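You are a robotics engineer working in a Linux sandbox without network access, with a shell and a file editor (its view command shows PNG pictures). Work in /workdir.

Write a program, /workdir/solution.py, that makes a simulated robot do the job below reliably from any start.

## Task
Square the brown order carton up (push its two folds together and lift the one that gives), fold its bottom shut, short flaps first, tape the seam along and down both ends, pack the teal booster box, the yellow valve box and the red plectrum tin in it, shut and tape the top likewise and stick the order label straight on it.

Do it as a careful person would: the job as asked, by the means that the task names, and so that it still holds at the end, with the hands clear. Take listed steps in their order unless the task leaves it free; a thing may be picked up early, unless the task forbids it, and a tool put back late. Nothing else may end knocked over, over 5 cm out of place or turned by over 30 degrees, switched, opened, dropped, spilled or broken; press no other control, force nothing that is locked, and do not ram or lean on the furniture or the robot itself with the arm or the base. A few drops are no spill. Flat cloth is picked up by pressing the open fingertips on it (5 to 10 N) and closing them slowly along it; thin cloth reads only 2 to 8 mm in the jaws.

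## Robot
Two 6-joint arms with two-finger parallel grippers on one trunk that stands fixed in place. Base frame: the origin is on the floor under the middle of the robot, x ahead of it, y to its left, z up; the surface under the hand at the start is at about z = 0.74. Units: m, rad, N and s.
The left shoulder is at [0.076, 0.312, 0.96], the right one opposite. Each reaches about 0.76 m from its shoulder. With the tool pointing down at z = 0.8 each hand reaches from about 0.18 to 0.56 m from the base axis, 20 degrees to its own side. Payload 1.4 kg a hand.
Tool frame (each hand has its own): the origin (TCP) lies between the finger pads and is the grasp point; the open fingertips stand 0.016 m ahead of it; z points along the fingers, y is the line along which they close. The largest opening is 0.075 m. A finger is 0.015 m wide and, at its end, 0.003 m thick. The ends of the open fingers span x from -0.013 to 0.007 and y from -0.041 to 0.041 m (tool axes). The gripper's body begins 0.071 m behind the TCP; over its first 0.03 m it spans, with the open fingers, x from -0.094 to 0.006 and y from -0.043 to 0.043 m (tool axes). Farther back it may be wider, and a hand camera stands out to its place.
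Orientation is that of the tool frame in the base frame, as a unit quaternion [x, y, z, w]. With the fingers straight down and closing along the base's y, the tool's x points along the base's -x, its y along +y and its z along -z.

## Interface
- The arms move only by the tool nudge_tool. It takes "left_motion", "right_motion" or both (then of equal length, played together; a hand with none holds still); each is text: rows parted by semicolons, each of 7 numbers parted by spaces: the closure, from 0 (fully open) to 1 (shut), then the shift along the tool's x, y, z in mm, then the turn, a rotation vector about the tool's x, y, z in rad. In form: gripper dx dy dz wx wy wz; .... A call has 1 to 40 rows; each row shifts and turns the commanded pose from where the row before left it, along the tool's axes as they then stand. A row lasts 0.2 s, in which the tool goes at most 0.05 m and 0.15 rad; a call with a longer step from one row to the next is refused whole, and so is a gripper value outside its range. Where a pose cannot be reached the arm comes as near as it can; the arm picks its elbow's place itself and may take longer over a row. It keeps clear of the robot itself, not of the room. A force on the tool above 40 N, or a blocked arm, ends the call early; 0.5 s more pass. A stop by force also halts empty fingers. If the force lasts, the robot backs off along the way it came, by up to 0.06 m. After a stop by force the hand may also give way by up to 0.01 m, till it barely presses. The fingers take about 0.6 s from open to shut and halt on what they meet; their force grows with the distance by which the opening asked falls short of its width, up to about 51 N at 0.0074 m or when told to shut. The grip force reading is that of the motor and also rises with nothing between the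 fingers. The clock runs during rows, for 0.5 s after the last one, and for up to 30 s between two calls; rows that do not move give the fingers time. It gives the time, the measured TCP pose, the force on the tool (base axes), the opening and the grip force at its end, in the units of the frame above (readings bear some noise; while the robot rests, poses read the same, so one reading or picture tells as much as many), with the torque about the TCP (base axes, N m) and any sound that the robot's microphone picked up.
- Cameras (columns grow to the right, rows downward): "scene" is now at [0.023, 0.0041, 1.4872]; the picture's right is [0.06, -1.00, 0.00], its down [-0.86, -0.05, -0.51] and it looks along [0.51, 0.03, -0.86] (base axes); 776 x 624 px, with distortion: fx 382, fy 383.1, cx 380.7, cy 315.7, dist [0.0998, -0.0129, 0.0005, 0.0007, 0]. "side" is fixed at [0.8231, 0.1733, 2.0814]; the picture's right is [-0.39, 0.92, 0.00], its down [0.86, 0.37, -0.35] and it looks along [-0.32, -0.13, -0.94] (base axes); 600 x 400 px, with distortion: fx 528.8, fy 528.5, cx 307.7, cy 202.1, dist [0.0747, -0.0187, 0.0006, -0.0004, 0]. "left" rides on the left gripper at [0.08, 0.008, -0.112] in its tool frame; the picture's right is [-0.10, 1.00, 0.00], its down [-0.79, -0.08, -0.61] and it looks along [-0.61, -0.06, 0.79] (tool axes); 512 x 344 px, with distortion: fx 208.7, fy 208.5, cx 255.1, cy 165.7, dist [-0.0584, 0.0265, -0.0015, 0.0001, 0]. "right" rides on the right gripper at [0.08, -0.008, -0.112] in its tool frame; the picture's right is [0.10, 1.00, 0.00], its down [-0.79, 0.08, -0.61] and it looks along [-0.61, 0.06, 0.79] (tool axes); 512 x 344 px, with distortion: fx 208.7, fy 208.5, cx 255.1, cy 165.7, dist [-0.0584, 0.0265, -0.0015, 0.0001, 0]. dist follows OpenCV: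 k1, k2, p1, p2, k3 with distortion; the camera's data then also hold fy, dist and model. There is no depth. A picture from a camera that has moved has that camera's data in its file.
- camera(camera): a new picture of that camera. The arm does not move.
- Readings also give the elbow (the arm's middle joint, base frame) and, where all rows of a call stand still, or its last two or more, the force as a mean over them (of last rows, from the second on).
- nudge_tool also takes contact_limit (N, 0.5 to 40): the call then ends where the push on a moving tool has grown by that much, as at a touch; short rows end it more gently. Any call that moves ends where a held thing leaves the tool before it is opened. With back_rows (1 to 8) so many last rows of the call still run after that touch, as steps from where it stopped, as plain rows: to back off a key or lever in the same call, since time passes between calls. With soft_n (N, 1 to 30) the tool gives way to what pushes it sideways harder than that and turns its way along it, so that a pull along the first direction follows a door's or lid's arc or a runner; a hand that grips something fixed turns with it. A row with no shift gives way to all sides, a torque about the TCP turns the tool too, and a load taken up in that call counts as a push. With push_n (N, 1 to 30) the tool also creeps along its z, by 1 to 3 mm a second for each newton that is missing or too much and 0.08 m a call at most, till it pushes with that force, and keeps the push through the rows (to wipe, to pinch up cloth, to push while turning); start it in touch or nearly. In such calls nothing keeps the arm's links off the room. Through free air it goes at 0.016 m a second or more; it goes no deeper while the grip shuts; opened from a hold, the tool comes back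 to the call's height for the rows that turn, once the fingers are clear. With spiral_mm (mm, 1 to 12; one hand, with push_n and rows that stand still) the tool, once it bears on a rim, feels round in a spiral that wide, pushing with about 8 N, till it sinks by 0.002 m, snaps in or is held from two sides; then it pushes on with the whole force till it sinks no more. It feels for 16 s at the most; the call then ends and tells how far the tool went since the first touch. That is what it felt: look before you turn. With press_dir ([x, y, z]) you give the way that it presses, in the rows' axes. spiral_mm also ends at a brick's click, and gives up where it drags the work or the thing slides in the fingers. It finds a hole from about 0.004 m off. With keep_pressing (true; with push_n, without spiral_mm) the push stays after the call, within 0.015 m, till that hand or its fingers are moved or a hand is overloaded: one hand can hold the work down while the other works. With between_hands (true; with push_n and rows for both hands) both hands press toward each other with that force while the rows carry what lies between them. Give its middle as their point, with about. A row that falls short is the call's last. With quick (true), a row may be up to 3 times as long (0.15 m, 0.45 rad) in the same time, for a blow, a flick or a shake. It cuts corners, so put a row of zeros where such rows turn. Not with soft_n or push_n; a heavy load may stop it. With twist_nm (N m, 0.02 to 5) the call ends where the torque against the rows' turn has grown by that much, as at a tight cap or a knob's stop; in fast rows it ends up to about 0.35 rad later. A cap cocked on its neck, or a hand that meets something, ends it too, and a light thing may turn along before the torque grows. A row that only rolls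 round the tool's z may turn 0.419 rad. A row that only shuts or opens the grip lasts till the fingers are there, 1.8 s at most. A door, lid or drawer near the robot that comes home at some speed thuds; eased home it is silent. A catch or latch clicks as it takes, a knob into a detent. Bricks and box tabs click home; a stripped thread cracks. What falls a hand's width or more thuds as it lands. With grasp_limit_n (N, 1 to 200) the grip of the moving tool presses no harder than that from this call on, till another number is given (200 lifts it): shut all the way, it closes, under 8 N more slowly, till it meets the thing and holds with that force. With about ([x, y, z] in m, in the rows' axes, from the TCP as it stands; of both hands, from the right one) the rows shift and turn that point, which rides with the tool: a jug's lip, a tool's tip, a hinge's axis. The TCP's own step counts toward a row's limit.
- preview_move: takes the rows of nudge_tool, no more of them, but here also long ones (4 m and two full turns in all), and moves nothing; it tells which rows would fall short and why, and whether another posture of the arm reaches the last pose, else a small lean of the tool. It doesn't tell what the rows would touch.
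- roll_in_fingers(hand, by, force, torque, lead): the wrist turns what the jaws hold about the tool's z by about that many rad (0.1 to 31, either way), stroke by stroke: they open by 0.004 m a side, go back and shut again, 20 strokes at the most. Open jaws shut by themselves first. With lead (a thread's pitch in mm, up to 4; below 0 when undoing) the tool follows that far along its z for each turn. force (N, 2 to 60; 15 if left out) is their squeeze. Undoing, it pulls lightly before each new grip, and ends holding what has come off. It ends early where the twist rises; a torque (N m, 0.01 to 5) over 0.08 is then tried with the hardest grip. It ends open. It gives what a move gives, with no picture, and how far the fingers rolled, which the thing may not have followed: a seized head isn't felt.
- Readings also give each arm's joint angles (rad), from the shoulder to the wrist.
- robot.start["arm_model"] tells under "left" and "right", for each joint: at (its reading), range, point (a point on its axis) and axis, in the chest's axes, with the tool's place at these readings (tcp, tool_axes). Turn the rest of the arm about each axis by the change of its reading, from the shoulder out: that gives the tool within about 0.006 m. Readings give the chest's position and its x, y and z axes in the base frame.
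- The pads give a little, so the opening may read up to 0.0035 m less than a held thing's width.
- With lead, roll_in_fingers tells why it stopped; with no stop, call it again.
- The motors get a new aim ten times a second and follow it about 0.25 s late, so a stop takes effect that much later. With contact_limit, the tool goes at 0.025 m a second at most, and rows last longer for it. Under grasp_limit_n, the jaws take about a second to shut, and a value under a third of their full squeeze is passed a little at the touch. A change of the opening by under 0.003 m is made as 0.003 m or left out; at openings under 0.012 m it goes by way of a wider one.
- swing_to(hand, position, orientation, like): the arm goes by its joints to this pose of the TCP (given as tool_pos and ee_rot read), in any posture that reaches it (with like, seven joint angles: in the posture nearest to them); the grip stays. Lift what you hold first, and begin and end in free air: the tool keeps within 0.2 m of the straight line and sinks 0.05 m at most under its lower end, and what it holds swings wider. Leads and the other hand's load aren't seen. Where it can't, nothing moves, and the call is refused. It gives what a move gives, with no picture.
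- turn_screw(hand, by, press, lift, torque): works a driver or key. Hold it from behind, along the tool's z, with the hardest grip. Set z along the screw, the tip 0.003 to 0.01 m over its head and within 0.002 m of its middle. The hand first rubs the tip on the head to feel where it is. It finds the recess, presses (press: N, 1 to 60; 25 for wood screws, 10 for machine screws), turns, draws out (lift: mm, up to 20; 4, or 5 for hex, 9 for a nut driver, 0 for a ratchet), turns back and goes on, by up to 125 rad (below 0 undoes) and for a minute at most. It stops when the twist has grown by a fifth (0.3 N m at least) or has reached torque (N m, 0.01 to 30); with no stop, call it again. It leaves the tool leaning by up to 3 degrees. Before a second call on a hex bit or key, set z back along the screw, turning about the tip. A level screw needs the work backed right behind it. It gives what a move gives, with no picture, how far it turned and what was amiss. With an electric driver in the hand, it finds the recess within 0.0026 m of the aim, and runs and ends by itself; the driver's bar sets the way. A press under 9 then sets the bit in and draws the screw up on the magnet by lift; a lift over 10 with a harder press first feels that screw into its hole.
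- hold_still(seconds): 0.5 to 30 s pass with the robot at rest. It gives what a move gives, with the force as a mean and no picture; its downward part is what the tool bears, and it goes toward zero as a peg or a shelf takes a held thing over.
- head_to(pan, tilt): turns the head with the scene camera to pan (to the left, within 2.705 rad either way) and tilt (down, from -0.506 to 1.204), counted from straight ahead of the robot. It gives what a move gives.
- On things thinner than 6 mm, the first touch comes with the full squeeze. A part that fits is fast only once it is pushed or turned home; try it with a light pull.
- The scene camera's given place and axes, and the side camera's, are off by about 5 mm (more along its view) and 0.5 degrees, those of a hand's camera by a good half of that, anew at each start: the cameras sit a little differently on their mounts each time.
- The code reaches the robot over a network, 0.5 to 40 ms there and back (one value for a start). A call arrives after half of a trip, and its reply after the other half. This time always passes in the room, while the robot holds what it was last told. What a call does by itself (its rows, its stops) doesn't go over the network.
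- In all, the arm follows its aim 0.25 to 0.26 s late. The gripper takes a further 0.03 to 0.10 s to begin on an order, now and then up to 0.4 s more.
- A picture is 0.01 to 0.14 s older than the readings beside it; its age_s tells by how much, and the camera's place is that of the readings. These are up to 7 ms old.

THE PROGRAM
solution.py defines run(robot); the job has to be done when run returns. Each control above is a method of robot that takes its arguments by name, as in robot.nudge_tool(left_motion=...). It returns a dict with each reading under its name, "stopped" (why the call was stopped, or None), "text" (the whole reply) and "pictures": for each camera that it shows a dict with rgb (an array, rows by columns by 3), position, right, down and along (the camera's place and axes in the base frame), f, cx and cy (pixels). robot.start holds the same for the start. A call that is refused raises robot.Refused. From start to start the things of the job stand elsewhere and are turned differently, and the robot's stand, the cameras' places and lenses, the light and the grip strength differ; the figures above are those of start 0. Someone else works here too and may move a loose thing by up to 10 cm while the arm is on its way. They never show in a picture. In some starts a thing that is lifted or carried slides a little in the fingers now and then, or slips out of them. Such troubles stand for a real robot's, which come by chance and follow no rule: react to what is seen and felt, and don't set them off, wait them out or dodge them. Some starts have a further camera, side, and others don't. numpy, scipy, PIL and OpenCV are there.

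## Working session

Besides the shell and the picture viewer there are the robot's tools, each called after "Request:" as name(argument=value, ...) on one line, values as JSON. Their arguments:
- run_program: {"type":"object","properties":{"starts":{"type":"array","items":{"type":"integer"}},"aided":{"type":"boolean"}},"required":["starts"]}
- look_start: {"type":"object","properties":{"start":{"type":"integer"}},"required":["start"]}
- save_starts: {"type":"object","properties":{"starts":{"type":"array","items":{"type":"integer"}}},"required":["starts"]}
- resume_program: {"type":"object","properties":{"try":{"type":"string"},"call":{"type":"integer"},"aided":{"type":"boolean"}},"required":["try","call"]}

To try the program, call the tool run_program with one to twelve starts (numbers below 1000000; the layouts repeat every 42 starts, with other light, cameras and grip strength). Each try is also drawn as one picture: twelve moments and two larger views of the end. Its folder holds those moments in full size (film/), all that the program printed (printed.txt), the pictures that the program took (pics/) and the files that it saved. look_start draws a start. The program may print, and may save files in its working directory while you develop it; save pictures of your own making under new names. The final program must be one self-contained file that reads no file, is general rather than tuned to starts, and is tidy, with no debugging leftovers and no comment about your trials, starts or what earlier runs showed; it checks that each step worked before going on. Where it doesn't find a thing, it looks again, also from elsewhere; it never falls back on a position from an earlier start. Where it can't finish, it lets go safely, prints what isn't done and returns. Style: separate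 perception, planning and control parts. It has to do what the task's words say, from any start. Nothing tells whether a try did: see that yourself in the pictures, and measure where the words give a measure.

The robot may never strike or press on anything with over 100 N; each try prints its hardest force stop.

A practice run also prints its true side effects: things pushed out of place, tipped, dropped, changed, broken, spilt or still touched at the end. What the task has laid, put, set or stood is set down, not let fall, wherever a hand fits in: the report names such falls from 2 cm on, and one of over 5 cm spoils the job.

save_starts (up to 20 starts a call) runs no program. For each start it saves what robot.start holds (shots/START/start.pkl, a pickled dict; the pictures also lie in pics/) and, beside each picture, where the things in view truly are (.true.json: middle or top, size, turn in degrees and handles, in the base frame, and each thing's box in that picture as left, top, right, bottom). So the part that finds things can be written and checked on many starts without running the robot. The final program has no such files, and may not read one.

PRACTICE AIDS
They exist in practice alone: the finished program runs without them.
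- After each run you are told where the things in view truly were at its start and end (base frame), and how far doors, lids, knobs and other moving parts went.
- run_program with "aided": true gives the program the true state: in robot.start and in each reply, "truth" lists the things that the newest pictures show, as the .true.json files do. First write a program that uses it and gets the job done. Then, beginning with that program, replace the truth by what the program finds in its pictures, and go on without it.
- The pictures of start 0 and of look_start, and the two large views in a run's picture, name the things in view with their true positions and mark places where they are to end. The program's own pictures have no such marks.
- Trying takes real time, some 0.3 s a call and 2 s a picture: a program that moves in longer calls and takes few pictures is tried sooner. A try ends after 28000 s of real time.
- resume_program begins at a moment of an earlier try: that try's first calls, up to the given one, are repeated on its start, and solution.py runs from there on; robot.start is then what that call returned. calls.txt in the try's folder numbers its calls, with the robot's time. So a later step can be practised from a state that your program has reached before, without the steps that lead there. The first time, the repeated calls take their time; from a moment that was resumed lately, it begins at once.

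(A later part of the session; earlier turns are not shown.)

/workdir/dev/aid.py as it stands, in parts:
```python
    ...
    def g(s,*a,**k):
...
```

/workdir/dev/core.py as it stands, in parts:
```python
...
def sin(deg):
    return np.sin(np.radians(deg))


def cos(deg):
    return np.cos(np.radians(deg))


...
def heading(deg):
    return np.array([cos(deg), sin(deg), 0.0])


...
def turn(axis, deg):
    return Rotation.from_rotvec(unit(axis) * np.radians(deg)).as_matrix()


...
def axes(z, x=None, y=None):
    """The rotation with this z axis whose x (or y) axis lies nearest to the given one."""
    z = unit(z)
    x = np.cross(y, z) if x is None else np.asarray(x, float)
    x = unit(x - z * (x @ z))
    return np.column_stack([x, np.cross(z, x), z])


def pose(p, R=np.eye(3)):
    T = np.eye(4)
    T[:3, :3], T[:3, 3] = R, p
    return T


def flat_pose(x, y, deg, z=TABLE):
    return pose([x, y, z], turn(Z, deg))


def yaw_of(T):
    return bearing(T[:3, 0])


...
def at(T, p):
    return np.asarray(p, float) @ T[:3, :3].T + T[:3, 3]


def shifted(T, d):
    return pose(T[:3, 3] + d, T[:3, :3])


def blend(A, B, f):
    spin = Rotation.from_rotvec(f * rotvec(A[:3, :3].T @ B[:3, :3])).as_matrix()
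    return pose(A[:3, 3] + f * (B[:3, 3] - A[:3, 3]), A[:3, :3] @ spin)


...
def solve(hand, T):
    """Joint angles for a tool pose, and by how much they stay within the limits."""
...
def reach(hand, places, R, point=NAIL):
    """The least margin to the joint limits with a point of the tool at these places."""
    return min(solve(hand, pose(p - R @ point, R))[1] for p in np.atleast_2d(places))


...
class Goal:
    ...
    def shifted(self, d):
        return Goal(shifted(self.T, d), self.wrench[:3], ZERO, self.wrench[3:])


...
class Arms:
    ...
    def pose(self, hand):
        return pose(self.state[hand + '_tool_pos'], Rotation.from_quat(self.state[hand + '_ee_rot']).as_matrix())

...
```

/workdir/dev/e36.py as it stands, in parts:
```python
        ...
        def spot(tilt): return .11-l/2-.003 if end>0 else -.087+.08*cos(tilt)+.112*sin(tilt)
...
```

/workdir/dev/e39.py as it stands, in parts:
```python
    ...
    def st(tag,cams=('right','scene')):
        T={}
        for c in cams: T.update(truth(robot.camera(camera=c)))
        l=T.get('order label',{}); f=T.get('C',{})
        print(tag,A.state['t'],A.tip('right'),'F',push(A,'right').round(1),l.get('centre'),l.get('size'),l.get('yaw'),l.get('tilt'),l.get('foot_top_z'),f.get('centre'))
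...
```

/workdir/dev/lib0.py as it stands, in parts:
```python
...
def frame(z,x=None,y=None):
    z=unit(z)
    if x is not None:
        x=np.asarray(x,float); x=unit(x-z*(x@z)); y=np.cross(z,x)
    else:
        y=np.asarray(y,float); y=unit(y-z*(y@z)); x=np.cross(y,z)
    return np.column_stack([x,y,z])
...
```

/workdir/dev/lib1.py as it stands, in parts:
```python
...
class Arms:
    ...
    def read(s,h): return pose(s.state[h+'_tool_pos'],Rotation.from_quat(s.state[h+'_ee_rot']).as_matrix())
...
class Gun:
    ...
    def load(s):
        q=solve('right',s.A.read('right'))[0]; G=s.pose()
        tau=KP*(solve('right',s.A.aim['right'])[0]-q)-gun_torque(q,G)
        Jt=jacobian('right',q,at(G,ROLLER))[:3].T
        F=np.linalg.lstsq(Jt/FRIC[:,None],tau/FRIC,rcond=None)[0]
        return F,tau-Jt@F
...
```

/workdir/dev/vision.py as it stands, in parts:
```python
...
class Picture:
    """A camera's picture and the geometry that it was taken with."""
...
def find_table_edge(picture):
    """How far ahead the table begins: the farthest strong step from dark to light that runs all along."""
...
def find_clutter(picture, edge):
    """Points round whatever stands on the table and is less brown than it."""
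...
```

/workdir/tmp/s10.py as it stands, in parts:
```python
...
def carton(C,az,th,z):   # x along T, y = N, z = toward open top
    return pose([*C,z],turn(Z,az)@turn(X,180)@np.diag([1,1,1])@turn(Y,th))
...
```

View /workdir/start0/pics/000_scene.png

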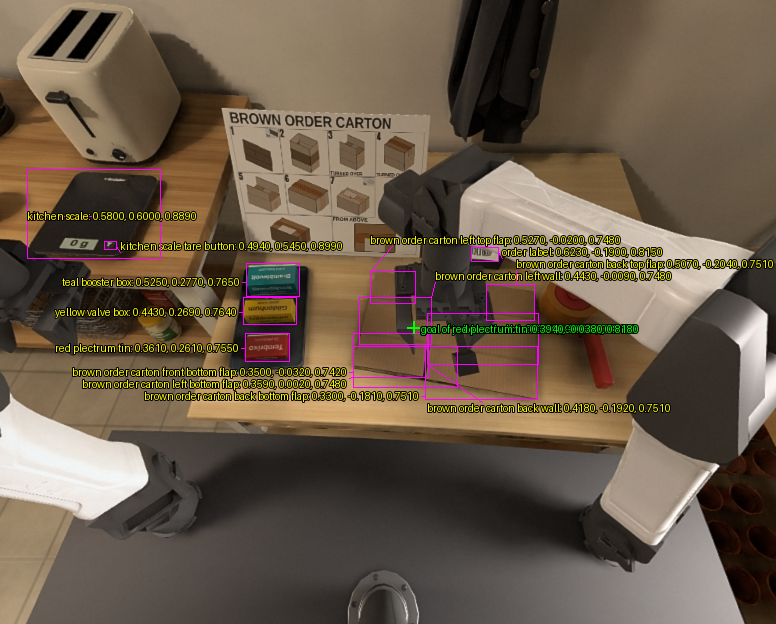

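```bash
cd /workdir; ls shots | tr '\n' ' '; ls shots/8 shots/8/pics; python3 -c "
import json
for t in json.load(open('shots/8/pics/000_scene.true.json')) if isinstance(json.load(open('shots/8/pics/000_scene.true.json')),list) else json.load(open('shots/8/pics/000_scene.true.json')).values(): print(t)
"; sed -n 120,160p dev/lib1.py; cat dev/e11.py | head -30; cat dev/e12.py | head -30
```

```text
0 1 10 11 12 13 14 15 16 17 18 19 2 20 21 22 23 24 25 26 27 28 29 3 30 31 32 33 34 35 36 37 38 39 4 40 41 42 43 5 6 7 8 9 shots/8:
pics
start.pkl

shots/8/pics:
000_left.json
000_left.png
000_left.true.json
000_right.json
000_right.png
000_right.true.json
000_scene.json
000_scene.png
000_scene.true.json
000_side.json
000_side.png
000_side.true.json
0.0
[{'name': 'brown order carton', 'centre': [0.465, 0.09, 0.742], 'size': [0.22, 0.101, 0.004], 'yaw': -90.0, 'tilt': 0, 'foot_top_z': [0.74, 0.743]}, {'name': 'teal booster box', 'centre': [0.403, 0.35, 0.765], 'size': [0.105, 0.055, 0.042], 'yaw': -90.0, 'tilt': 0, 'foot_top_z': [0.744, 0.786], 'box': [295, 313, 334, 339]}, {'name': 'brown order carton inside', 'top': [0.42, 0.09, 0.818], 'size': [0.208, 0.138], 'yaw': -90.0}, {'name': 'yellow valve box', 'centre': [0.486, 0.35, 0.764], 'size': [0.1, 0.04, 0.04], 'yaw': -90.0, 'tilt': 0, 'foot_top_z': [0.744, 0.784], 'box': [316, 299, 342, 316]}, {'name': 'red plectrum tin', 'centre': [0.568, 0.35, 0.755], 'size': [0.085, 0.052, 0.022], 'yaw': -90.0, 'tilt': 0, 'foot_top_z': [0.744, 0.766], 'box': [325, 279, 348, 298]}, {'name': 'order label', 'centre': [0.669, -0.15, 0.815], 'size': [0.076, 0.114, 0.0], 'yaw': -90.0, 'tilt': 0, 'foot_top_z': [0.814, 0.816]}, {'name': 'brown order carton back bottom flap', 'centre': [0.376, -0.06, 0.751], 'handles': [[0.346, -0.096, 0.751]], 'moves':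 'turns', 'axis': [0.0, -1.0, 0.0], 'pivot': [0.414, -0.06, 0.751], 'now': 0.0, 'shut_open': [90.0, 0.0], 'box': [401, 348, 478, 392]}, {'name': 'brown order carton front bottom flap', 'centre': [0.376, 0.09, 0.742], 'handles': [[0.346, 0.126, 0.742]], 'moves': 'turns', 'axis': [0.0, 1.0, 0.0], 'pivot': [0.414, 0.09, 0.742], 'now': 0.0, 'shut_open': [90.0, 0.0], 'box': [353, 349, 422, 378]}, {'name': 'brown order carton left bottom flap', 'centre': [0.38, 0.125, 0.748], 'handles': [[0.35, 0.101, 0.749]], 'moves': 'turns', 'axis': [0.0, -1.0, 0.03], 'pivot': [0.418, 0.125, 0.748], 'now': 0.0, 'shut_open': [90.0, 0.0], 'box': [353, 336, 406, 368]}, {'name': 'brown order carton back wall', 'centre': [0.465, -0.06, 0.751], 'moves': 'turns', 'axis': [-1.0, 0.0, 0.0], 'pivot': [0.465, -0.17, 0.749], 'now': 178.0, 'shut_open': [90.0, 0.0], 'box': [406, 321, 482, 368]}, {'name': 'order tray', 'centre': [0.485, 0.35, 0.746], 'size': [0.15, 0.26, 0.012], 'yaw': -90.0, 'tilt': 0, 'foot_top_z': [0.74, 0.752], 'box': [289, 275, 359, 346]}, {'name': 'brown order carton left wall', 'centre': [0.465, 0.125, 0.748], 'moves': 'turns', 'axis': [-1.0, 0.0, 0.0], 'pivot': [0.465, 0.05, 0.749], 'now': 2.0, 'shut_open': [90.0, 0.0], 'box': [361, 312, 413, 347]}, {'name': 'brown order carton back top flap', 'centre': [0.554, -0.06, 0.751], 'handles': [[0.584, -0.06, 0.751]], 'moves': 'turns', 'axis': [0.0, 1.0, 0.0], 'pivot': [0.516, -0.06, 0.751], 'now': 0.0, 'shut_open': [90.0, 0.0], 'box': [415, 304, 483, 338]}, {'name': 'brown order carton left top flap', 'centre': [0.55, 0.125, 0.748], 'handles': [[0.58, 0.125, 0.748]], 'moves': 'turns', 'axis': [0.0, 1.0, -0.03], 'pivot': [0.512, 0.125, 0.748], 'now': 0.0, 'shut_open': [90.0, 0.0], 'box': [371, 296, 417, 322]}, {'name': 'brown order carton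 front top flap', 'centre': [0.554, 0.09, 0.742], 'handles': [[0.584, 0.09, 0.742]], 'moves': 'turns', 'axis': [0.0, -1.0, 0.0], 'pivot': [0.516, 0.09, 0.742], 'now': 0.0, 'shut_open': [90.0, 0.0], 'box': [380, 296, 419, 322]}, {'name': 'red tape gun', 'centre': [0.496, -0.3, 0.769], 'size': [0.307, 0.125, 0.058], 'yaw': 0.0, 'tilt': 0, 'foot_top_z': [0.74, 0.798], 'handles': [[0.402, -0.317, 0.769]], 'box': [504, 336, 546, 409]}]
    out=[tag,'t',r['t']]
    for w in what:
        c=T.get(w,{}); out+=[w[:8],c.get('centre'),c.get('yaw'),c.get('tilt')]
    out.append(' '.join('%s%s=%.0f'%(k.split()[1][0],k.split()[2][0],v['now']) for k,v in sorted(T.items()) if k.startswith('C ') and 'now' in v and abs(v['now'])>2.5 and k!='C back wall'))
    print(*out,'FL',r['left_wrist_force'],'FR',r['right_wrist_force'])
    A.log.append(dict(tag='truth',truth=T))
    return T
ROLLER=np.array([.2355,-.0335,0]); ROLL=np.array([.1295,.026,0])
def gun_grip(gx,psi,rev):
    s,c=np.sin(np.radians(psi)),np.cos(np.radians(psi))
    return pose([gx,0,0],axes([s,0,-c],y=[0,-1.0 if rev else 1.0,0]))
def gun_at(c,T,lam):
    l=np.radians(lam); x=-np.sin(l)*T-np.cos(l)*Z; y=-np.cos(l)*T+np.sin(l)*Z
    R=np.column_stack([x,y,np.cross(x,y)]); return pose(c-R@ROLLER,R)
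KP=np.array([80,80,80,10,10,10.]); FRIC=np.array([.6,1.2,1.2,.12,.12,.12])
COM=np.array([0.11,0.01,0]); WEIGHT=4.0
def gun_torque(q,G): return jacobian('right',q,at(G,COM))[:3].T@(WEIGHT*Z)
class Gun:
    def __init__(s,A,grip): s.A=A; s.grip=grip
    def pose(s): return s.A.read('right')@inv(s.grip)
    def roller(s): return at(s.pose(),ROLLER)
    def load(s):
        q=solve('right',s.A.read('right'))[0]; G=s.pose()
        tau=KP*(solve('right',s.A.aim['right'])[0]-q)-gun_torque(q,G)
        Jt=jacobian('right',q,at(G,ROLLER))[:3].T
        F=np.linalg.lstsq(Jt/FRIC[:,None],tau/FRIC,rcond=None)[0]
        return F,tau-Jt@F
    def go(s,G,F,rest=np.zeros(6),**kw):
        q=solve('right',G@s.grip)[0]; Jt=jacobian('right',q,at(G,ROLLER))[:3].T
        dq=np.clip((gun_torque(q,G)+Jt@F+np.clip(rest,-1.5*FRIC,1.5*FRIC))/KP,-0.45,0.45)
        return s.A.move(right=forward('right',q+dq),**kw)
NAIL=np.array([-0.003,0,TIP])
def tip(A,h): return at(A.read(h),NAIL)
def TP(p,R): return pose(p-R@NAIL,R)
def bearing(h,G,F,point=None):
    q=solve(h,G)[0]
    return forward(h,q+jacobian(h,q,at(G,NAIL) if point is None else point)[:3].T@F/KP)
def carton(T):
    c=np.array(T['C']['centre']); c[2]=0.74; return c,heading(T['C']['yaw'])
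def tool(u,lean):
    return axes(np.sin(np.radians(lean))*u-np.cos(np.radians(lean))*Z,x=-np.cross(Z,u))
L,W,H,FL,TH=.22,.15,.10,.075,.0035
def held(h,p,R,off,F):
    return bearing(h,pose(p-R@off,R),F,p)
def job(A,robot):
    def state(tag):
        T=show(A,tag); return T
    c,u=np.array([0.465,0.09,0.74]),heading(-90)
    P=lambda a,z: c+a*u+z*Z
    w=0.012; RL,RR=tool(u,30),tool(u,-30); A.closure['right']=1-w/0.075
    eL=NAIL-0.003*Y; eR=NAIL+(w/2+0.003)*Y; O=np.zeros(3)
    for i in range(5): robot.hold_still(seconds=30)
    state('held')
    A.move(step=0.015,left=held('left',P(-0.115,0),RL,eL,-3*Z),right=held('right',P(0.25,0.16),RR,eR,O)); state('free')
    robot.hold_still(seconds=30); state('free')
L,W,H,FL,TH=.22,.15,.10,.075,.0035
def held(h,p,R,off,F):
    return bearing(h,pose(p-R@off,R),F,p)
def job(A,robot):
    def state(tag):
        T=show(A,tag); a,b=at(A.read('left'),eL),at(A.read('right'),NAIL); print('    tips',a,b); return T
    c,u=np.array([0.463,0.086,0.74]),heading(-90)
    P=lambda a,z: c+a*u+z*Z
    RL=tool(u,30)
    eL=NAIL-0.003*Y; O=np.zeros(3)
    def corner(th,M,pre,w):
        t=np.radians(th); p=np.radians(max(55,th/2)); rad=np.cos(t)*u+np.sin(t)*Z; tan=-np.sin(t)*u+np.cos(t)*Z
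        b=w*np.cos(p)/np.sin(t); R=tool(u,np.degrees(p)-90)
        G=pose(P(0.11,TH)+(W-b)*rad-TH*tan-R@(NAIL-w/2*Y),R)
        return bearing('right',G,M/(W-b/2)*tan-pre*rad)
    for w in (0.03,0.05):
        A.closure['right']=1-w/0.075; A.move(step=0.005,right=corner(90,0.84,2,w))
    state('V'); robot.camera(camera='right')
    A.move(step=0.01,left=held('left',P(-0.11,0.012),RL,eL,5*u))
    c=c+0.07*u
    A.move(step=0.01,left=held('left',P(-0.11,0.012),RL,eL,7*u),right=corner(90,0.84,1,w)); T=state('shift')
    c,u=carton(T)
    A.move(step=0.01,right=corner(95,0.9,12,w)); state('pre')
    A.move(step=0.02,left=[held('left',P(-0.13,0.02),RL,eL,O),held('left',P(-0.27,0.2),RL,eL,O)]); state('left off')
    for th in (110,125,140):
        A.move(step=0.01,right=corner(th,1.0,10,w)); state(th)
    robot.camera(camera='right')
    robot.hold_still(seconds=25); state('held')
    A.move(step=0.01,right=[corner(th,M,4,w) for th,M in ((125,.6),(110,.35),(95,0.1))]); state('back')
    A.move(step=0.02,right=held('right',P(0.16,0.2),tool(u,-35),NAIL,O)); state('free')
```

```bash
cd /workdir; cat runs/050*/printed.txt | cut -c1-260; echo; cat runs/047*/printed.txt | cut -c1-200; cat runs/058*/printed.txt | cut -c1-200; cat runs/029*/printed.txt | cut -c1-200; ls runs | tr '\n' ' '; du -sh runs
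```

```text
touch 209.1 roller [-132.   -4.  -53.] lam 2 F [ 2.4 -0.1  0.7] L [ -2.3   0.4 -19.2] gunerr [-2.  3. -7.] C [0.384, -0.089, 0.866] -30.0 90 bb=91 fb=90 ft=8 [] 
press 210.3 roller [-128.   -5.  -53.] lam 2 F [6.1 0.5 0.7] L [ -2.3   0.4 -19.2] gunerr [-5.  4. -8.] C [0.384, -0.089, 0.866] -30.0 90 bb=91 fb=90 [] 
up 212.1 roller [-128.   -8.   -9.] lam 2 F [6.1 1.1 1.9] L [ -2.3   0.4 -19.2] gunerr [-6.  4. -7.] C [0.384, -0.089, 0.866] -30.0 90 bb=91 fb=90 ft=8 [] ['heard: rip']
rim 0.008 213.4 roller [-70.  -5.  17.] lam -4 F [0.1 1.6 2.8] L [ -2.3   0.4 -19.2] gunerr [ 0.  2. -7.] C [0.384, -0.089, 0.866] -30.0 90 bb=91 fb=90 ft=8 [] ['heard: rip']
corner 215.2 roller [-67.  -3.  15.] lam 1 F [-0.2  1.  -4.8] L [ -2.3   0.4 -19.2] gunerr [-1.  2. -6.] C [0.384, -0.089, 0.866] -30.0 90 bb=91 fb=90 ft=8 [] ['heard: rip']
top 216.8 roller [-53.  -2.  16.] lam 6 F [ 0.4 -0.4 -6.8] L [ -2.3   0.4 -19.1] gunerr [-1.  3. -6.] C [0.384, -0.089, 0.866] -30.0 90 bb=91 fb=90 ft=8 [] ['heard: rip']
top 218.3 roller [-13.  -4.  16.] lam 6 F [ 0.5  0.5 -6. ] L [ -2.3   0.4 -19.1] gunerr [-2.  3. -6.] C [0.384, -0.089, 0.866] -30.0 90 bb=91 fb=90 ft=8 [] ['heard: rip']
left up 220.1 roller [-13.  -4.  16.] lam 6 F [ 0.4  0.5 -6.1] L [0.9 0.3 1.2] gunerr [-2.  2. -7.] C [0.384, -0.089, 0.866] -30.0 90 bb=91 fb=90 ft=8 [] 
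left on 225.2 roller [-12.  -4.  16.] lam 6 F [ 0.4  0.6 -6. ] L [  0.1   0.4 -12. ] gunerr [-2.  2. -6.] C [0.384, -0.089, 0.866] -30.0 90 bb=90 fb=90 [] 
top 228.6 roller [50. -7. 19.] lam 17 F [ 0.2 -0.5 -6.9] L [  0.6   0.2 -11.8] gunerr [-3.  3. -8.] C [0.384, -0.089, 0.866] -30.0 90 bb=90 fb=90 [] ['heard: rip, rip']
top 231.6 roller [100. -11.  19.] lam 29 F [-0.3 -1.2 -7.1] L [  0.6   0.1 -11.7] gunerr [-4.  3. -8.] C [0.384, -0.089, 0.866] -30.0 90 bb=90 fb=90 [] ['heard: rip, rip']
top 233.9 roller [115. -11.  18.] lam 44 F [ 0.1  0.1 -3.9] L [  0.6   0.1 -11.6] gunerr [-3.  1. -9.] C [0.385, -0.089, 0.866] -30.0 90 bb=90 fb=90 [] 
corner 236.1 roller [124.   0.  -1.] lam 52 F [-2.8  0.4  1.6] L [  0.7   0.1 -11.5] gunerr [-0. -0. -9.] C [0.385, -0.089, 0.866] -30.0 90 bb=90 fb=90 [] 
wall 237.5 roller [123.   1. -26.] lam 52 F [-5.  -0.6 -0.4] L [  0.6   0.1 -11.7] gunerr [-0. -1. -9.] C [0.385, -0.09, 0.866] -30.0 90 bb=90 fb=90 [] ['heard: rip']
wall 238.8 roller [123.  -1. -51.] lam 53 F [-4.9 -0.4 -0.6] L [  0.7   0.  -11.6] gunerr [-1. -1. -9.] C [0.385, -0.09, 0.866] -30.0 90 bb=90 fb=90 [] ['heard: rip']
cut 42 240.4 roller [112.   1. -47.] lam 44 F [-2.8  0.2 -0.6] L [  0.9  -0.1 -11.4] gunerr [ -1.   0. -10.] C [0.396, -0.097, 0.866] -28.0 90 bb=90 fb=90 [] 
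cut 32 242.0 roller [114.  -1. -45.] lam 34 F [-3.6 -1.2 -2. ] L [  0.9  -0.1 -11.4] gunerr [  1.   2. -11.] C [0.397, -0.096, 0.866] -28.0 90 bb=90 fb=90 [] ['heard: snap']
cut 22 243.6 roller [116. -12. -36.] lam 24 F [-3.3 -0.4 -1.8] L [  1.   -0.1 -11.4] gunerr [  1.   3. -11.] C [0.397, -0.096, 0.866] -28.0 90 bb=90 fb=90 [] 
off 245.1 roller [150.  -7. -46.] lam 26 F [ 0.2  0.2 -0.1] L [  1.   -0.1 -11.3] gunerr [ -3.   3. -11.] C [0.397, -0.096, 0.866] -28.0 90 bb=90 fb=90 [] 
off 247.5 roller [149. -10.  60.] lam 25 F [0.5 1.4 0.2] L [  1.   -0.2 -11.3] gunerr [ -2.   2. -11.] C [0.397, -0.096, 0.866] -28.0 90 bb=90 fb=90 [] 

start t 106.6 [0.386, -0.085, 0.866] -30.0 90 bb=-5 lb=93 lw=87 rb=99 miss [ 3 -2 10] [ 0 -1  1]
10 True t 114.7 [0.386, -0.085, 0.869] -30.0 91 bb=-3 fb=7 lb=93 lw=87 rb=99 miss [-1  0 -3] [0 1 0]
20 True t 115.6 [0.386, -0.084, 0.869] -30.0 91 fb=13 lb=93 lw=87 rb=99 miss [-1  0 -3] [ 0 -2  0]
30 True t 118.5 [0.39, -0.079, 0.866] -30.0 90 bt=3 fb=18 lb=93 lw=87 rb=99 miss [ 1  2 -2] [-1 -2 -2]
42 False t 122.2 [0.391, -0.078, 0.866] -30.0 90 bb=5 fb=32 lb=93 lw=87 rb=99 miss [ 1  2 -1] [3 2 4]
55 False t 126.0 [0.39, -0.079, 0.866] -30.0 90 bb=5 fb=50 lb=93 lw=87 rb=99 miss [ 0  0 -1] [3 2 5]
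70 True t 128.2 [0.389, -0.082, 0.866] -30.0 89 bb=4 fb=77 lb=93 lw=88 rb=99 miss [-1 -2  2] [2 1 1]
85 False t 132.0 [0.387, -0.084, 0.866] -30.0 89 fb=90 ft=5 lb=93 lw=87 rb=99 miss [ 0 -3  3] [1 2 3]
second t 134.0 [0.387, -0.084, 0.866] -30.0 90 fb=90 ft=5 lb=93 lw=87 rb=99 miss [ 3  1 -1] [1 3 3]
10 True t 135.1 [0.387, -0.085, 0.866] -30.0 90 bb=5 fb=90 ft=6 lb=93 lw=87 rb=99 miss [ 0  2 -1] [1 2 3]
20 True t 136.2 [0.385, -0.088, 0.866] -30.0 90 bb=14 fb=90 ft=9 lb=93 lw=87 rb=99 miss [-1 -3  2] [-2 -1  3]
30 True t 138.1 [0.382, -0.092, 0.865] -30.0 89 bb=16 fb=90 ft=12 lb=93 lw=87 rb=99 miss [-2  2 -3] [-4 -5  1]
42 True t 141.0 [0.379, -0.097, 0.864] -30.0 89 bb=16 fb=90 ft=16 lb=93 lw=87 rb=99 miss [ 1  3 -2] [ -7 -10  -2]
55 True t 143.8 [0.377, -0.101, 0.862] -30.0 88 bb=22 fb=90 ft=18 lb=93 lw=87 rb=99 miss [3 2 0] [ -9 -14  -4]
70 False t 147.7 [0.377, -0.101, 0.862] -30.0 89 bb=44 fb=90 ft=18 lb=93 lw=87 rb=99 miss [ 0 -3  4] [ -9 -14  -4]
85 False t 151.5 [0.377, -0.101, 0.863] -30.0 89 bb=81 fb=90 ft=18 lb=93 lw=87 rb=99 miss [-3 -6 -2] [ -9 -13  -3]
90 t 152.5 [0.381, -0.094, 0.865] -30.0 89 bb=90 bt=3 fb=90 ft=13 lb=93 lw=87 rb=99 miss [ 0  1 -4] [-2 -6  3]
free t 165.4 [0.385, -0.089, 0.866] -30.0 90 bb=53 fb=53 ft=8 lb=93 lw=87 rb=99 miss [ 2  2 -2] [ 1 -1  3]
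left (np.float64(25.03645055081082), 18, 15, np.float64(0.18822686445311024), array([ 0.213,  1.202,  0.997,  0.8  ,  0.265, -0.308]))
right (np.float64(14.960288543709854), -9, 12, np.float64(0.2615311879549225), array([ 0.03 ,  0.751,  2.335, -0.974,  0.415,  0.72 ]))
ready t 277.4 [0.397, -0.097, 0.866] -28.0 90 bb=90 fb=90 ft=8 lb=93 rb=99 miss [-11   1 -13] [-1  1  0]
    theta 360 [ 0.397 -0.097  0.866] F [array([ 1.8, -0.6,  0.8]), array([0.9, 0.5, 0.5])]
clasp t 278.5 [0.4, -0.099, 0.866] -27.0 90 bb=90 fb=90 ft=8 lb=93 rb=99 miss [-7  1 -5] [ 6 -2  6]
    theta 360 [ 0.4   -0.099  0.866] F [array([-0.9, -4.8,  0.6]), array([ 1.9,  5.8, -1.2])]
0.87 t 280.7 [0.375, -0.091, 0.892] -27.0 83 bb=90 fb=90 ft=8 lb=93 rb=99 miss [-5  1 -4] [ 6 -3 -1]
    theta 19 [ 0.375 -0.091  0.892] F [array([-0.8, -4.3,  0.8]), array([ 0.6,  4.4, -0.7])]
0.90 t 282.3 [0.37, -0.088, 0.902] -32.0 79 bb=90 fb=90 ft=8 lb=93 rb=99 miss [-1  0  1] [ 6 -2  0]
    theta 43 [ 0.37  -0.088  0.902] F [array([-0.8, -4.5,  0.5]), array([ 0.7,  4.3, -0.3])]
0.93 t 283.9 [0.447, -0.122, 0.882] 161.0 95 bb=90 fb=90 ft=8 lb=91 lw=87 miss [-3  0 -1] [3 0 0]
    theta 175 [ 0.447 -0.122  0.882] F [array([-1.7, -4.2,  0.2]), array([0.5, 2.3, 0.4])]
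hang t 285.9 [0.442, -0.12, 0.879] 161.0 95 bb=90 fb=90 ft=8 lb=91 lw=87 miss [-4 -1  0] [3 0 0]
    theta 169 [ 0.442 -0.12   0.879] F [array([-0.8, -4.6,  0.2]), array([0.9, 2.6, 0.8])]
0.91 t 287.3 [0.426, -0.113, 0.858] 162.0 92 bb=90 fb=90 ft=8 lb=91 lw=87 miss [-3 -2  7] [2 0 1]
    theta 149 [ 0.426 -0.113  0.858] F [array([-1.2, -4.3, -0.1]), array([0.6, 2.7, 0. ])]
0.90 t 289.1 [0.405, -0.105, 0.842] 161.0 95 bb=90 fb=90 ft=8 lb=91 lw=87 miss [-2 -2  0] [ 1 -1  1]
    theta 158 [ 0.405 -0.105  0.842] F [array([-1. , -3.4,  0.3]), array([2.2, 5.2, 0.3])]
0.87 t 290.9 [0.398, -0.098, 0.82] 161.0 95 bb=90 fb=90 ft=8 lb=91 lw=87 miss [-3 -2 -2] [ 2 -2  0]
    theta 174 [ 0.398 -0.098  0.82 ] F [array([-0.5, -3.6,  0.5]), array([1.8, 5.1, 0.3])]
0.84 t 292.6 [0.388, -0.089, 0.797] 162.0 92 bb=90 fb=90 ft=8 lb=91 lw=87 miss [-4 -3  6] [ 3 -3 -1]
    theta 181 [ 0.388 -0.089  0.797] F [array([-0.9, -3.9, -1.1]), array([1.9, 5.9, 0. ])]
free t 293.8 [0.386, -0.087, 0.792] 161.0 90 bb=90 fb=90 ft=8 lb=91 lw=87 miss [4 1 5] [-2  0 -2]
    theta 180 [ 0.386 -0.087  0.792] F [array([-0.9, -0.4, -0.9]), array([-1. , -1.8, -0.3])]
shift t 28.4 [0.463, 0.023, 0.744] -87.0 1 lt=3 lw=95 F [4.9, 4.3, -3.9] [7.7, 0.3, 9.0]
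left off t 32.2 [0.463, 0.023, 0.742] -87.0 0 lw=99 F [-0.4, -0.7, -2.5] [-6.6, -1.4, 9.9]
over t 34.9 [0.463, 0.011, 0.742] -87.0 0 lw=135 F [-0.1, -0.6, -1.3] [-8.7, -5.2, 8.0]
back t 47.8 [0.465, -0.022, 0.742] -88.0 0 lw=117 F [0.2, -0.1, -1.4] [8.9, 3.9, 2.7]
free t 49.3 [0.465, -0.022, 0.742] -88.0 0 lw=92 F [-1.0, 0.4, -1.2] [-1.6, -0.3, -2.5]
[[np.float64(0.6), np.float64(0.54)], [np.float64(0.39), np.float64(0.54)], [np.float64(0.56), np.float64(0.54)], [np.float64(0.65), np.float64(0.57)], [np.float64(-0.11), np.float64(-0.58)], [np.floa
ready t 55.7 [0.465, -0.022, 0.742] -88.0 0 lw=92 F [-0.3, 1.8, 2.6] [0.9, -2.3, 2.7]
clasp t 57.6 [0.476, -0.016, 0.742] -83.0 0 lw=86 F [-5.2, 7.3, 5.3] [-0.7, -6.3, 3.8]
lift t 59.0 [0.478, -0.017, 0.764] -84.0 11 lw=99 F [0.1, 5.2, -4.3] [3.4, -5.7, -4.6]
45 t 62.2 [0.455, -0.016, 0.762] -92.0 11 lb=4 lw=104 F [-6.1, 0.5, -1.1] [-5.9, -0.7, -0.3]
  ! out of reach right -0.136 [ 0.162  0.928  1.019  1.672  0.464 -1.424]
90 t 65.1 [0.45, -0.012, 0.742] -90.0 0 lw=92 F [-8.1, -0.1, 0.7] [-8.6, -0.3, 1.0]
  ! out of reach right -0.106 [ 0.162  0.936  1.041  1.642  0.464 -1.424]
down t 66.7 [0.45, -0.012, 0.742] -90.0 0 lw=92 F [-2.0, 3.9, 13.7] [-1.8, -3.7, 14.1]
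  ! out of reach right -0.097 [ 0.062  1.003  1.083  1.633  0.596 -1.531]
open t 68.5 [0.453, -0.013, 0.742] -89.0 0 lw=97 F [-6.0, -7.5, 11.6] [-13.4, 11.8, 12.0]
004_start2 005_start2 006_start2 007_start2 008_start18 009_start8 010_start8 011_start8 012_start8 013_start8 014_start8 015_start8 016_start8 017_start8 018_start8 019_start8 020_start8 021_start8 022_start8 023_start8 024_start8 025_start8 026_start8 027_start8 028_start8 029_start8 030_start8 031_start8 032_start8 033_start8 034_start3 034_start5 034_start8 035_start8 036_start8 037_start8 038_start8 039_start8 040_start8 041_start8 042_start8 043_start8 044_start8 045_start8 046_start8 047_start8 048_start8 049_start8 050_start8 051_start8 052_start8 053_start8 054_start8 055_start8 056_start8 057_start8 058_start8 059_start8 060_start8 061_start8 062_start8 659M	runs
```

```bash
cd /workdir; cat > dev/plan.py <<'EOF'


# ======================================================================================
# Planning: where the work is done
# ======================================================================================
GUN_OUTLINE = np.array([[x, y, 0] for x in np.arange(-0.06, 0.09, 0.02) for y in (-0.012, 0.012)]
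                       + [ROLL + ROLL_RADIUS * heading(deg) for deg in range(0, 360, 20)]
                       + [[x, -0.046, 0] for x in np.arange(0.12, 0.25, 0.02)] + [[0.23, 0.0, 0], [0.2, 0.01, 0]])
FEEDER_OUTLINE = np.array([[x, y, 0] for x in np.linspace(-0.057, 0.085, 8) for y in np.linspace(-0.06, 0.06, 7)])
SWEEP = np.hypot(END, FLANK)


class Room:
    """The free part of the table: how far ahead it begins, and points round what stands on it."""

    def __init__(self, edge, clutter):
        self.edge, self.clutter = edge, clutter

    def plus(self, points):
        return Room(self.edge, np.vstack([self.clutter, points[:, :2]]))

    def gap(self, frame, low=(0, 0), high=(0, 0)):
        """From a rectangle in this frame to the nearest thing; below zero where they overlap."""
        local = (self.clutter - frame[:2, 3]) @ frame[:2, :2]
        beyond = np.maximum(np.subtract(low, local), local - high)
        return (np.linalg.norm(np.maximum(beyond, 0), axis=1) + np.minimum(beyond.max(axis=1), 0)).min()

    def gap_to(self, points):
        return np.linalg.norm(self.clutter[:, None] - points[:, :2], axis=2).min()


def lack(*margins, wanted=0.025):
    """The cost of margins that are smaller than wanted."""
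    return sum(max(0.0, 1 - margin / wanted) ** 2 for margin in margins)


def plan_work_spot(room):
    """Where the standing carton can be turned round, and taped by the right hand from its far end to its near one."""
    def cost(C):
        x, y = C[:2, 3]
        return (lack(room.gap(C) - SWEEP, room.gap(C, (END, -0.03), (END + 0.06, 0.03)), x - END - room.edge)
                + ((x - 0.43) / 0.06) ** 2 + ((y + 0.02) / 0.15) ** 2)

    return min((flat_pose(x, y, np.interp(x, (0.395, 0.415), (-40, -30)))
                for x in np.arange(0.395, 0.486, 0.005) for y in np.arange(-0.12, 0.081, 0.005)), key=cost)


def plan_blank_spot(room, blank):
    """Where the flat carton has room for a hand at either fold, and both are within easy reach."""
    def cost(C):
        x, y = C[:2, 3]
        on_the_way = room.gap(blend(blank, C, 0.5), (-LENGTH / 2, -0.125), (LENGTH / 2 + WIDTH, 0.125))
        return (lack(room.gap(C, (-0.125, -0.125), (0.27, 0.125)), room.gap(C, (0.26, -0.05), (0.31, 0.05)),
                     x - 0.07 - room.edge, wanted=0.02) + lack(on_the_way, wanted=0.01)
                + ((x - 0.43) / 0.06) ** 2 + ((y - 0.06) / 0.2) ** 2 + ((yaw_of(C) + 90) / 15) ** 2)

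    options = [flat_pose(x, y, deg) for x in np.arange(0.37, 0.491, 0.01) for y in np.arange(-0.12, 0.141, 0.01)
               for deg in range(-110, -69, 5)]
    best = min(options, key=cost)
    return blank if cost(blank) < cost(best) + 0.5 else best


def plan_parking(room, home, spot):
    """Where the gun lies crosswise, so that the right hand can take it either way round, clear of the carton."""
    def cost(G):
        outline = at(G, GUN_OUTLINE)
        margin = min(solve('right', shifted(G @ grip, up * Z))[1] for grip in (CARRY, TAPING) for up in (0, 0.08))
        from_carton = np.linalg.norm(outline[:, :2] - spot[:2, 3], axis=1).min() - SWEEP - 0.03
        return (lack(room.gap_to(outline), from_carton, at(G, ROLL)[0] - ROLL_RADIUS - room.edge) + 2 * lack(margin, wanted=0.2)
                + (np.linalg.norm(at(G, ROLL) - at(home, ROLL)) / 0.1) ** 2)

    return min((pose(at(home, ROLL) + (dx, dy, 0) - turn(Z, deg) @ ROLL, turn(Z, deg)) for deg in range(40, 91, 5)
                for dx in np.arange(-0.12, 0.061, 0.02) for dy in np.arange(-0.06, 0.061, 0.02)), key=cost)


def gun_grip(along, tilt, way):
    """The tool's pose in the gun's frame, holding its handle."""
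    return pose([along, 0, 0], axes([sin(tilt), 0, -cos(tilt)], y=way * Y))


CARRY, TAPING = gun_grip(0.03, 10, 1), gun_grip(0.035, 15, -1)
EOF
cat > tmp/p1.py <<'EOF'
import json,pickle,time
exec(''.join(open('/workdir/dev/'+f+'.py').read() for f in ('core','things','vision','plan')))
np.set_printoptions(precision=3,suppress=True)
def alltruth(s):
    T={}
    import glob
    for f in glob.glob('/workdir/shots/%d/pics/*.true.json'%s):
        T.update({t['name']:t for t in json.load(open(f))})
    return T
def rect(t):
    C=flat_pose(*t['centre'][:2],t['yaw']); a,b=t['size'][0]/2,t['size'][1]/2
    return at(C,np.array([[x,y,0] for x in np.linspace(-a,a,12) for y in np.linspace(-b,b,12)]))
for s in range(42):
    T=alltruth(s); st=pickle.load(open('/workdir/shots/%d/start.pkl'%s,'rb')); P=Picture(st['pictures']['scene'])
    e=find_table_edge(P); c=find_clutter(P,e); c=c[(c[:,0]>.55)&(c[:,1]>.05)]
    try:
        l=T['order label']; Lb=flat_pose(*l['centre'][:2],l['yaw']+90); g=T['red tape gun']; G=flat_pose(*g['handles'][0][:2],g['yaw'],GUN_LEVEL)
        room=Room(e,np.vstack([c,np.zeros((0,2))])).plus(rect(T['order tray'])).plus(at(Lb,FEEDER_OUTLINE))
        b=T['brown order carton']; B=flat_pose(*b['centre'][:2],b['yaw'])
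    except KeyError as x: print(s,'missing',x); continue
    t0=time.time(); r2=room.plus(at(G,GUN_OUTLINE))
    Wk=plan_work_spot(r2); B2=plan_blank_spot(r2,B); Pk=plan_parking(room,G,Wk)
    print(s,'edge %.2f'%e,'W',Wk[:2,3],'%.0f'%yaw_of(Wk),'gaps %.3f %.3f'%(r2.gap(Wk)-SWEEP,r2.gap(Wk,(END,-.03),(END+.06,.03))),'| B',B[:2,3],'%.0f'%yaw_of(B),'->',B2[:2,3],'%.0f'%yaw_of(B2),'g %.3f %.3f'%(r2.gap(B2,(-.125,-.125),(.27,.125)),r2.gap(B2,(.26,-.05),(.31,.05))),'| gun',at(G,ROLL)[:2],'%.0f'%yaw_of(G),(at(Pk,ROLL)-at(G,ROLL))[:2],'%.0f'%yaw_of(Pk),'m %.2f'%min(solve('right', shifted(Pk @ grip, up * Z))[1] for grip in (CARRY, TAPING) for up in (0, 0.08)),'g %.3f %.3f'%(room.gap_to(at(Pk,GUN_OUTLINE)),np.linalg.norm(at(Pk,GUN_OUTLINE)[:,:2]-Wk[:2,3],axis=1).min()-SWEEP),'%.1fs'%(time.time()-t0))
EOF
python3 tmp/p1.py
```

```text
Traceback (most recent call last):
  File "/workdir/tmp/p1.py", line 14, in <module>
    T=alltruth(s); st=pickle.load(open('/workdir/shots/%d/start.pkl'%s,'rb')); P=Picture(st['pictures']['scene'])
  File "/workdir/tmp/p1.py", line 8, in alltruth
    T.update({t['name']:t for t in json.load(open(f))})
              ~^^^^^^^^
TypeError: string indices must be integers, not 'str'
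```

```bash
cd /workdir; sed -i "s/for t in json.load(open(f))})/for t in list(json.load(open(f)).values())[-1]})/" tmp/p1.py; python3 tmp/p1.py
```

```text
0 missing 'red tape gun'
1 missing 'red tape gun'
2 edge 0.21 W [0.435 0.04 ] -30 gaps 0.041 0.023 | B [0.429 0.063] -86 -> [0.41 0.07] -95 g 0.024 0.015 | gun [ 0.481 -0.291] 0 [-0.02  0.  ] 50 m 0.23 g 0.027 0.141 2.4s
3 edge 0.23 W [0.4   0.025] -37 gaps 0.027 0.023 | B [0.385 0.058] -97 -> [0.4  0.05] -95 g 0.009 0.013 | gun [ 0.481 -0.291] 0 [0. 0.] 50 m 0.20 g 0.068 0.135 2.3s
4 missing 'red tape gun'
5 missing 'red tape gun'
6 edge 0.22 W [ 0.43 -0.02] -30 gaps 0.057 0.028 | B [0.42  0.006] -96 -> [0.42  0.006] -96 g 0.032 0.033 | gun [ 0.492 -0.372] -1 [0. 0.] 50 m 0.38 g 0.086 0.167 2.6s
7 missing 'red tape gun'
8 edge 0.26 W [ 0.43 -0.01] -30 gaps 0.061 0.024 | B [0.465 0.09 ] -90 -> [0.465 0.09 ] -90 g 0.022 0.020 | gun [ 0.532 -0.291] 0 [ 0.   -0.02] 55 m 0.29 g 0.034 0.127 2.2s
9 missing 'order tray'
10 missing 'order tray'
11 missing 'red tape gun'
12 missing 'red tape gun'
13 missing 'red tape gun'
14 missing 'red tape gun'
15 edge 0.27 W [ 0.43 -0.02] -30 gaps 0.061 0.037 | B [0.479 0.016] -90 -> [0.41 0.03] -90 g 0.010 0.031 | gun [ 0.539 -0.308] 0 [0. 0.] 55 m 0.28 g 0.067 0.117 2.5s
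16 missing 'red tape gun'
17 missing 'red tape gun'
18 edge 0.26 W [ 0.43 -0.05] -30 gaps 0.024 0.057 | B [ 0.433 -0.026] -90 -> [ 0.433 -0.026] -90 g 0.009 0.014 | gun [ 0.544 -0.364] -4 [0. 0.] 45 m 0.20 g 0.085 0.143 2.7s
19 missing 'red tape gun'
20 missing 'red tape gun'
21 edge 0.21 W [0.395 0.05 ] -40 gaps 0.047 0.015 | B [0.385 0.046] -110 -> [0.4  0.07] -95 g 0.021 0.022 | gun [ 0.481 -0.291] 0 [0. 0.] 50 m 0.20 g 0.085 0.161 2.5s
22 missing 'red tape gun'
23 edge 0.28 W [ 0.43 -0.02] -30 gaps 0.069 0.043 | B [ 0.476 -0.048] -90 -> [0.43 0.02] -90 g 0.021 0.048 | gun [ 0.537 -0.373] -2 [0. 0.] 50 m 0.32 g 0.038 0.177 2.4s
24 missing 'red tape gun'
25 missing 'red tape gun'
26 edge 0.22 W [0.43  0.005] -30 gaps 0.043 0.025 | B [0.383 0.041] -97 -> [0.41 0.03] -95 g 0.021 0.025 | gun [ 0.481 -0.341] 0 [0. 0.] 45 m 0.23 g 0.034 0.159 2.5s
27 missing 'red tape gun'
28 missing 'red tape gun'
29 missing 'red tape gun'
30 missing 'red tape gun'
31 missing 'red tape gun'
32 edge 0.26 W [ 0.43 -0.02] -30 gaps 0.067 0.031 | B [0.484 0.049] -93 -> [0.43 0.07] -90 g 0.047 0.028 | gun [ 0.532 -0.3  ] 0 [0. 0.] 55 m 0.26 g 0.028 0.107 2.4s
33 edge 0.26 W [ 0.43 -0.02] -30 gaps 0.069 0.098 | B [ 0.425 -0.006] -67 -> [0.43 0.04] -90 g 0.020 0.052 | gun [ 0.532 -0.362] 0 [0. 0.] 45 m 0.21 g 0.049 0.166 2.3s
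34 missing 'red tape gun'
35 missing 'red tape gun'
36 missing 'red tape gun'
37 edge 0.27 W [0.425 0.005] -30 gaps 0.059 0.024 | B [0.494 0.037] -106 -> [0.43 0.06] -90 g 0.029 0.038 | gun [ 0.539 -0.319] -2 [0. 0.] 50 m 0.21 g 0.038 0.152 2.5s
38 missing 'red tape gun'
39 missing 'red tape gun'
40 missing 'red tape gun'
41 missing 'red tape gun'
```

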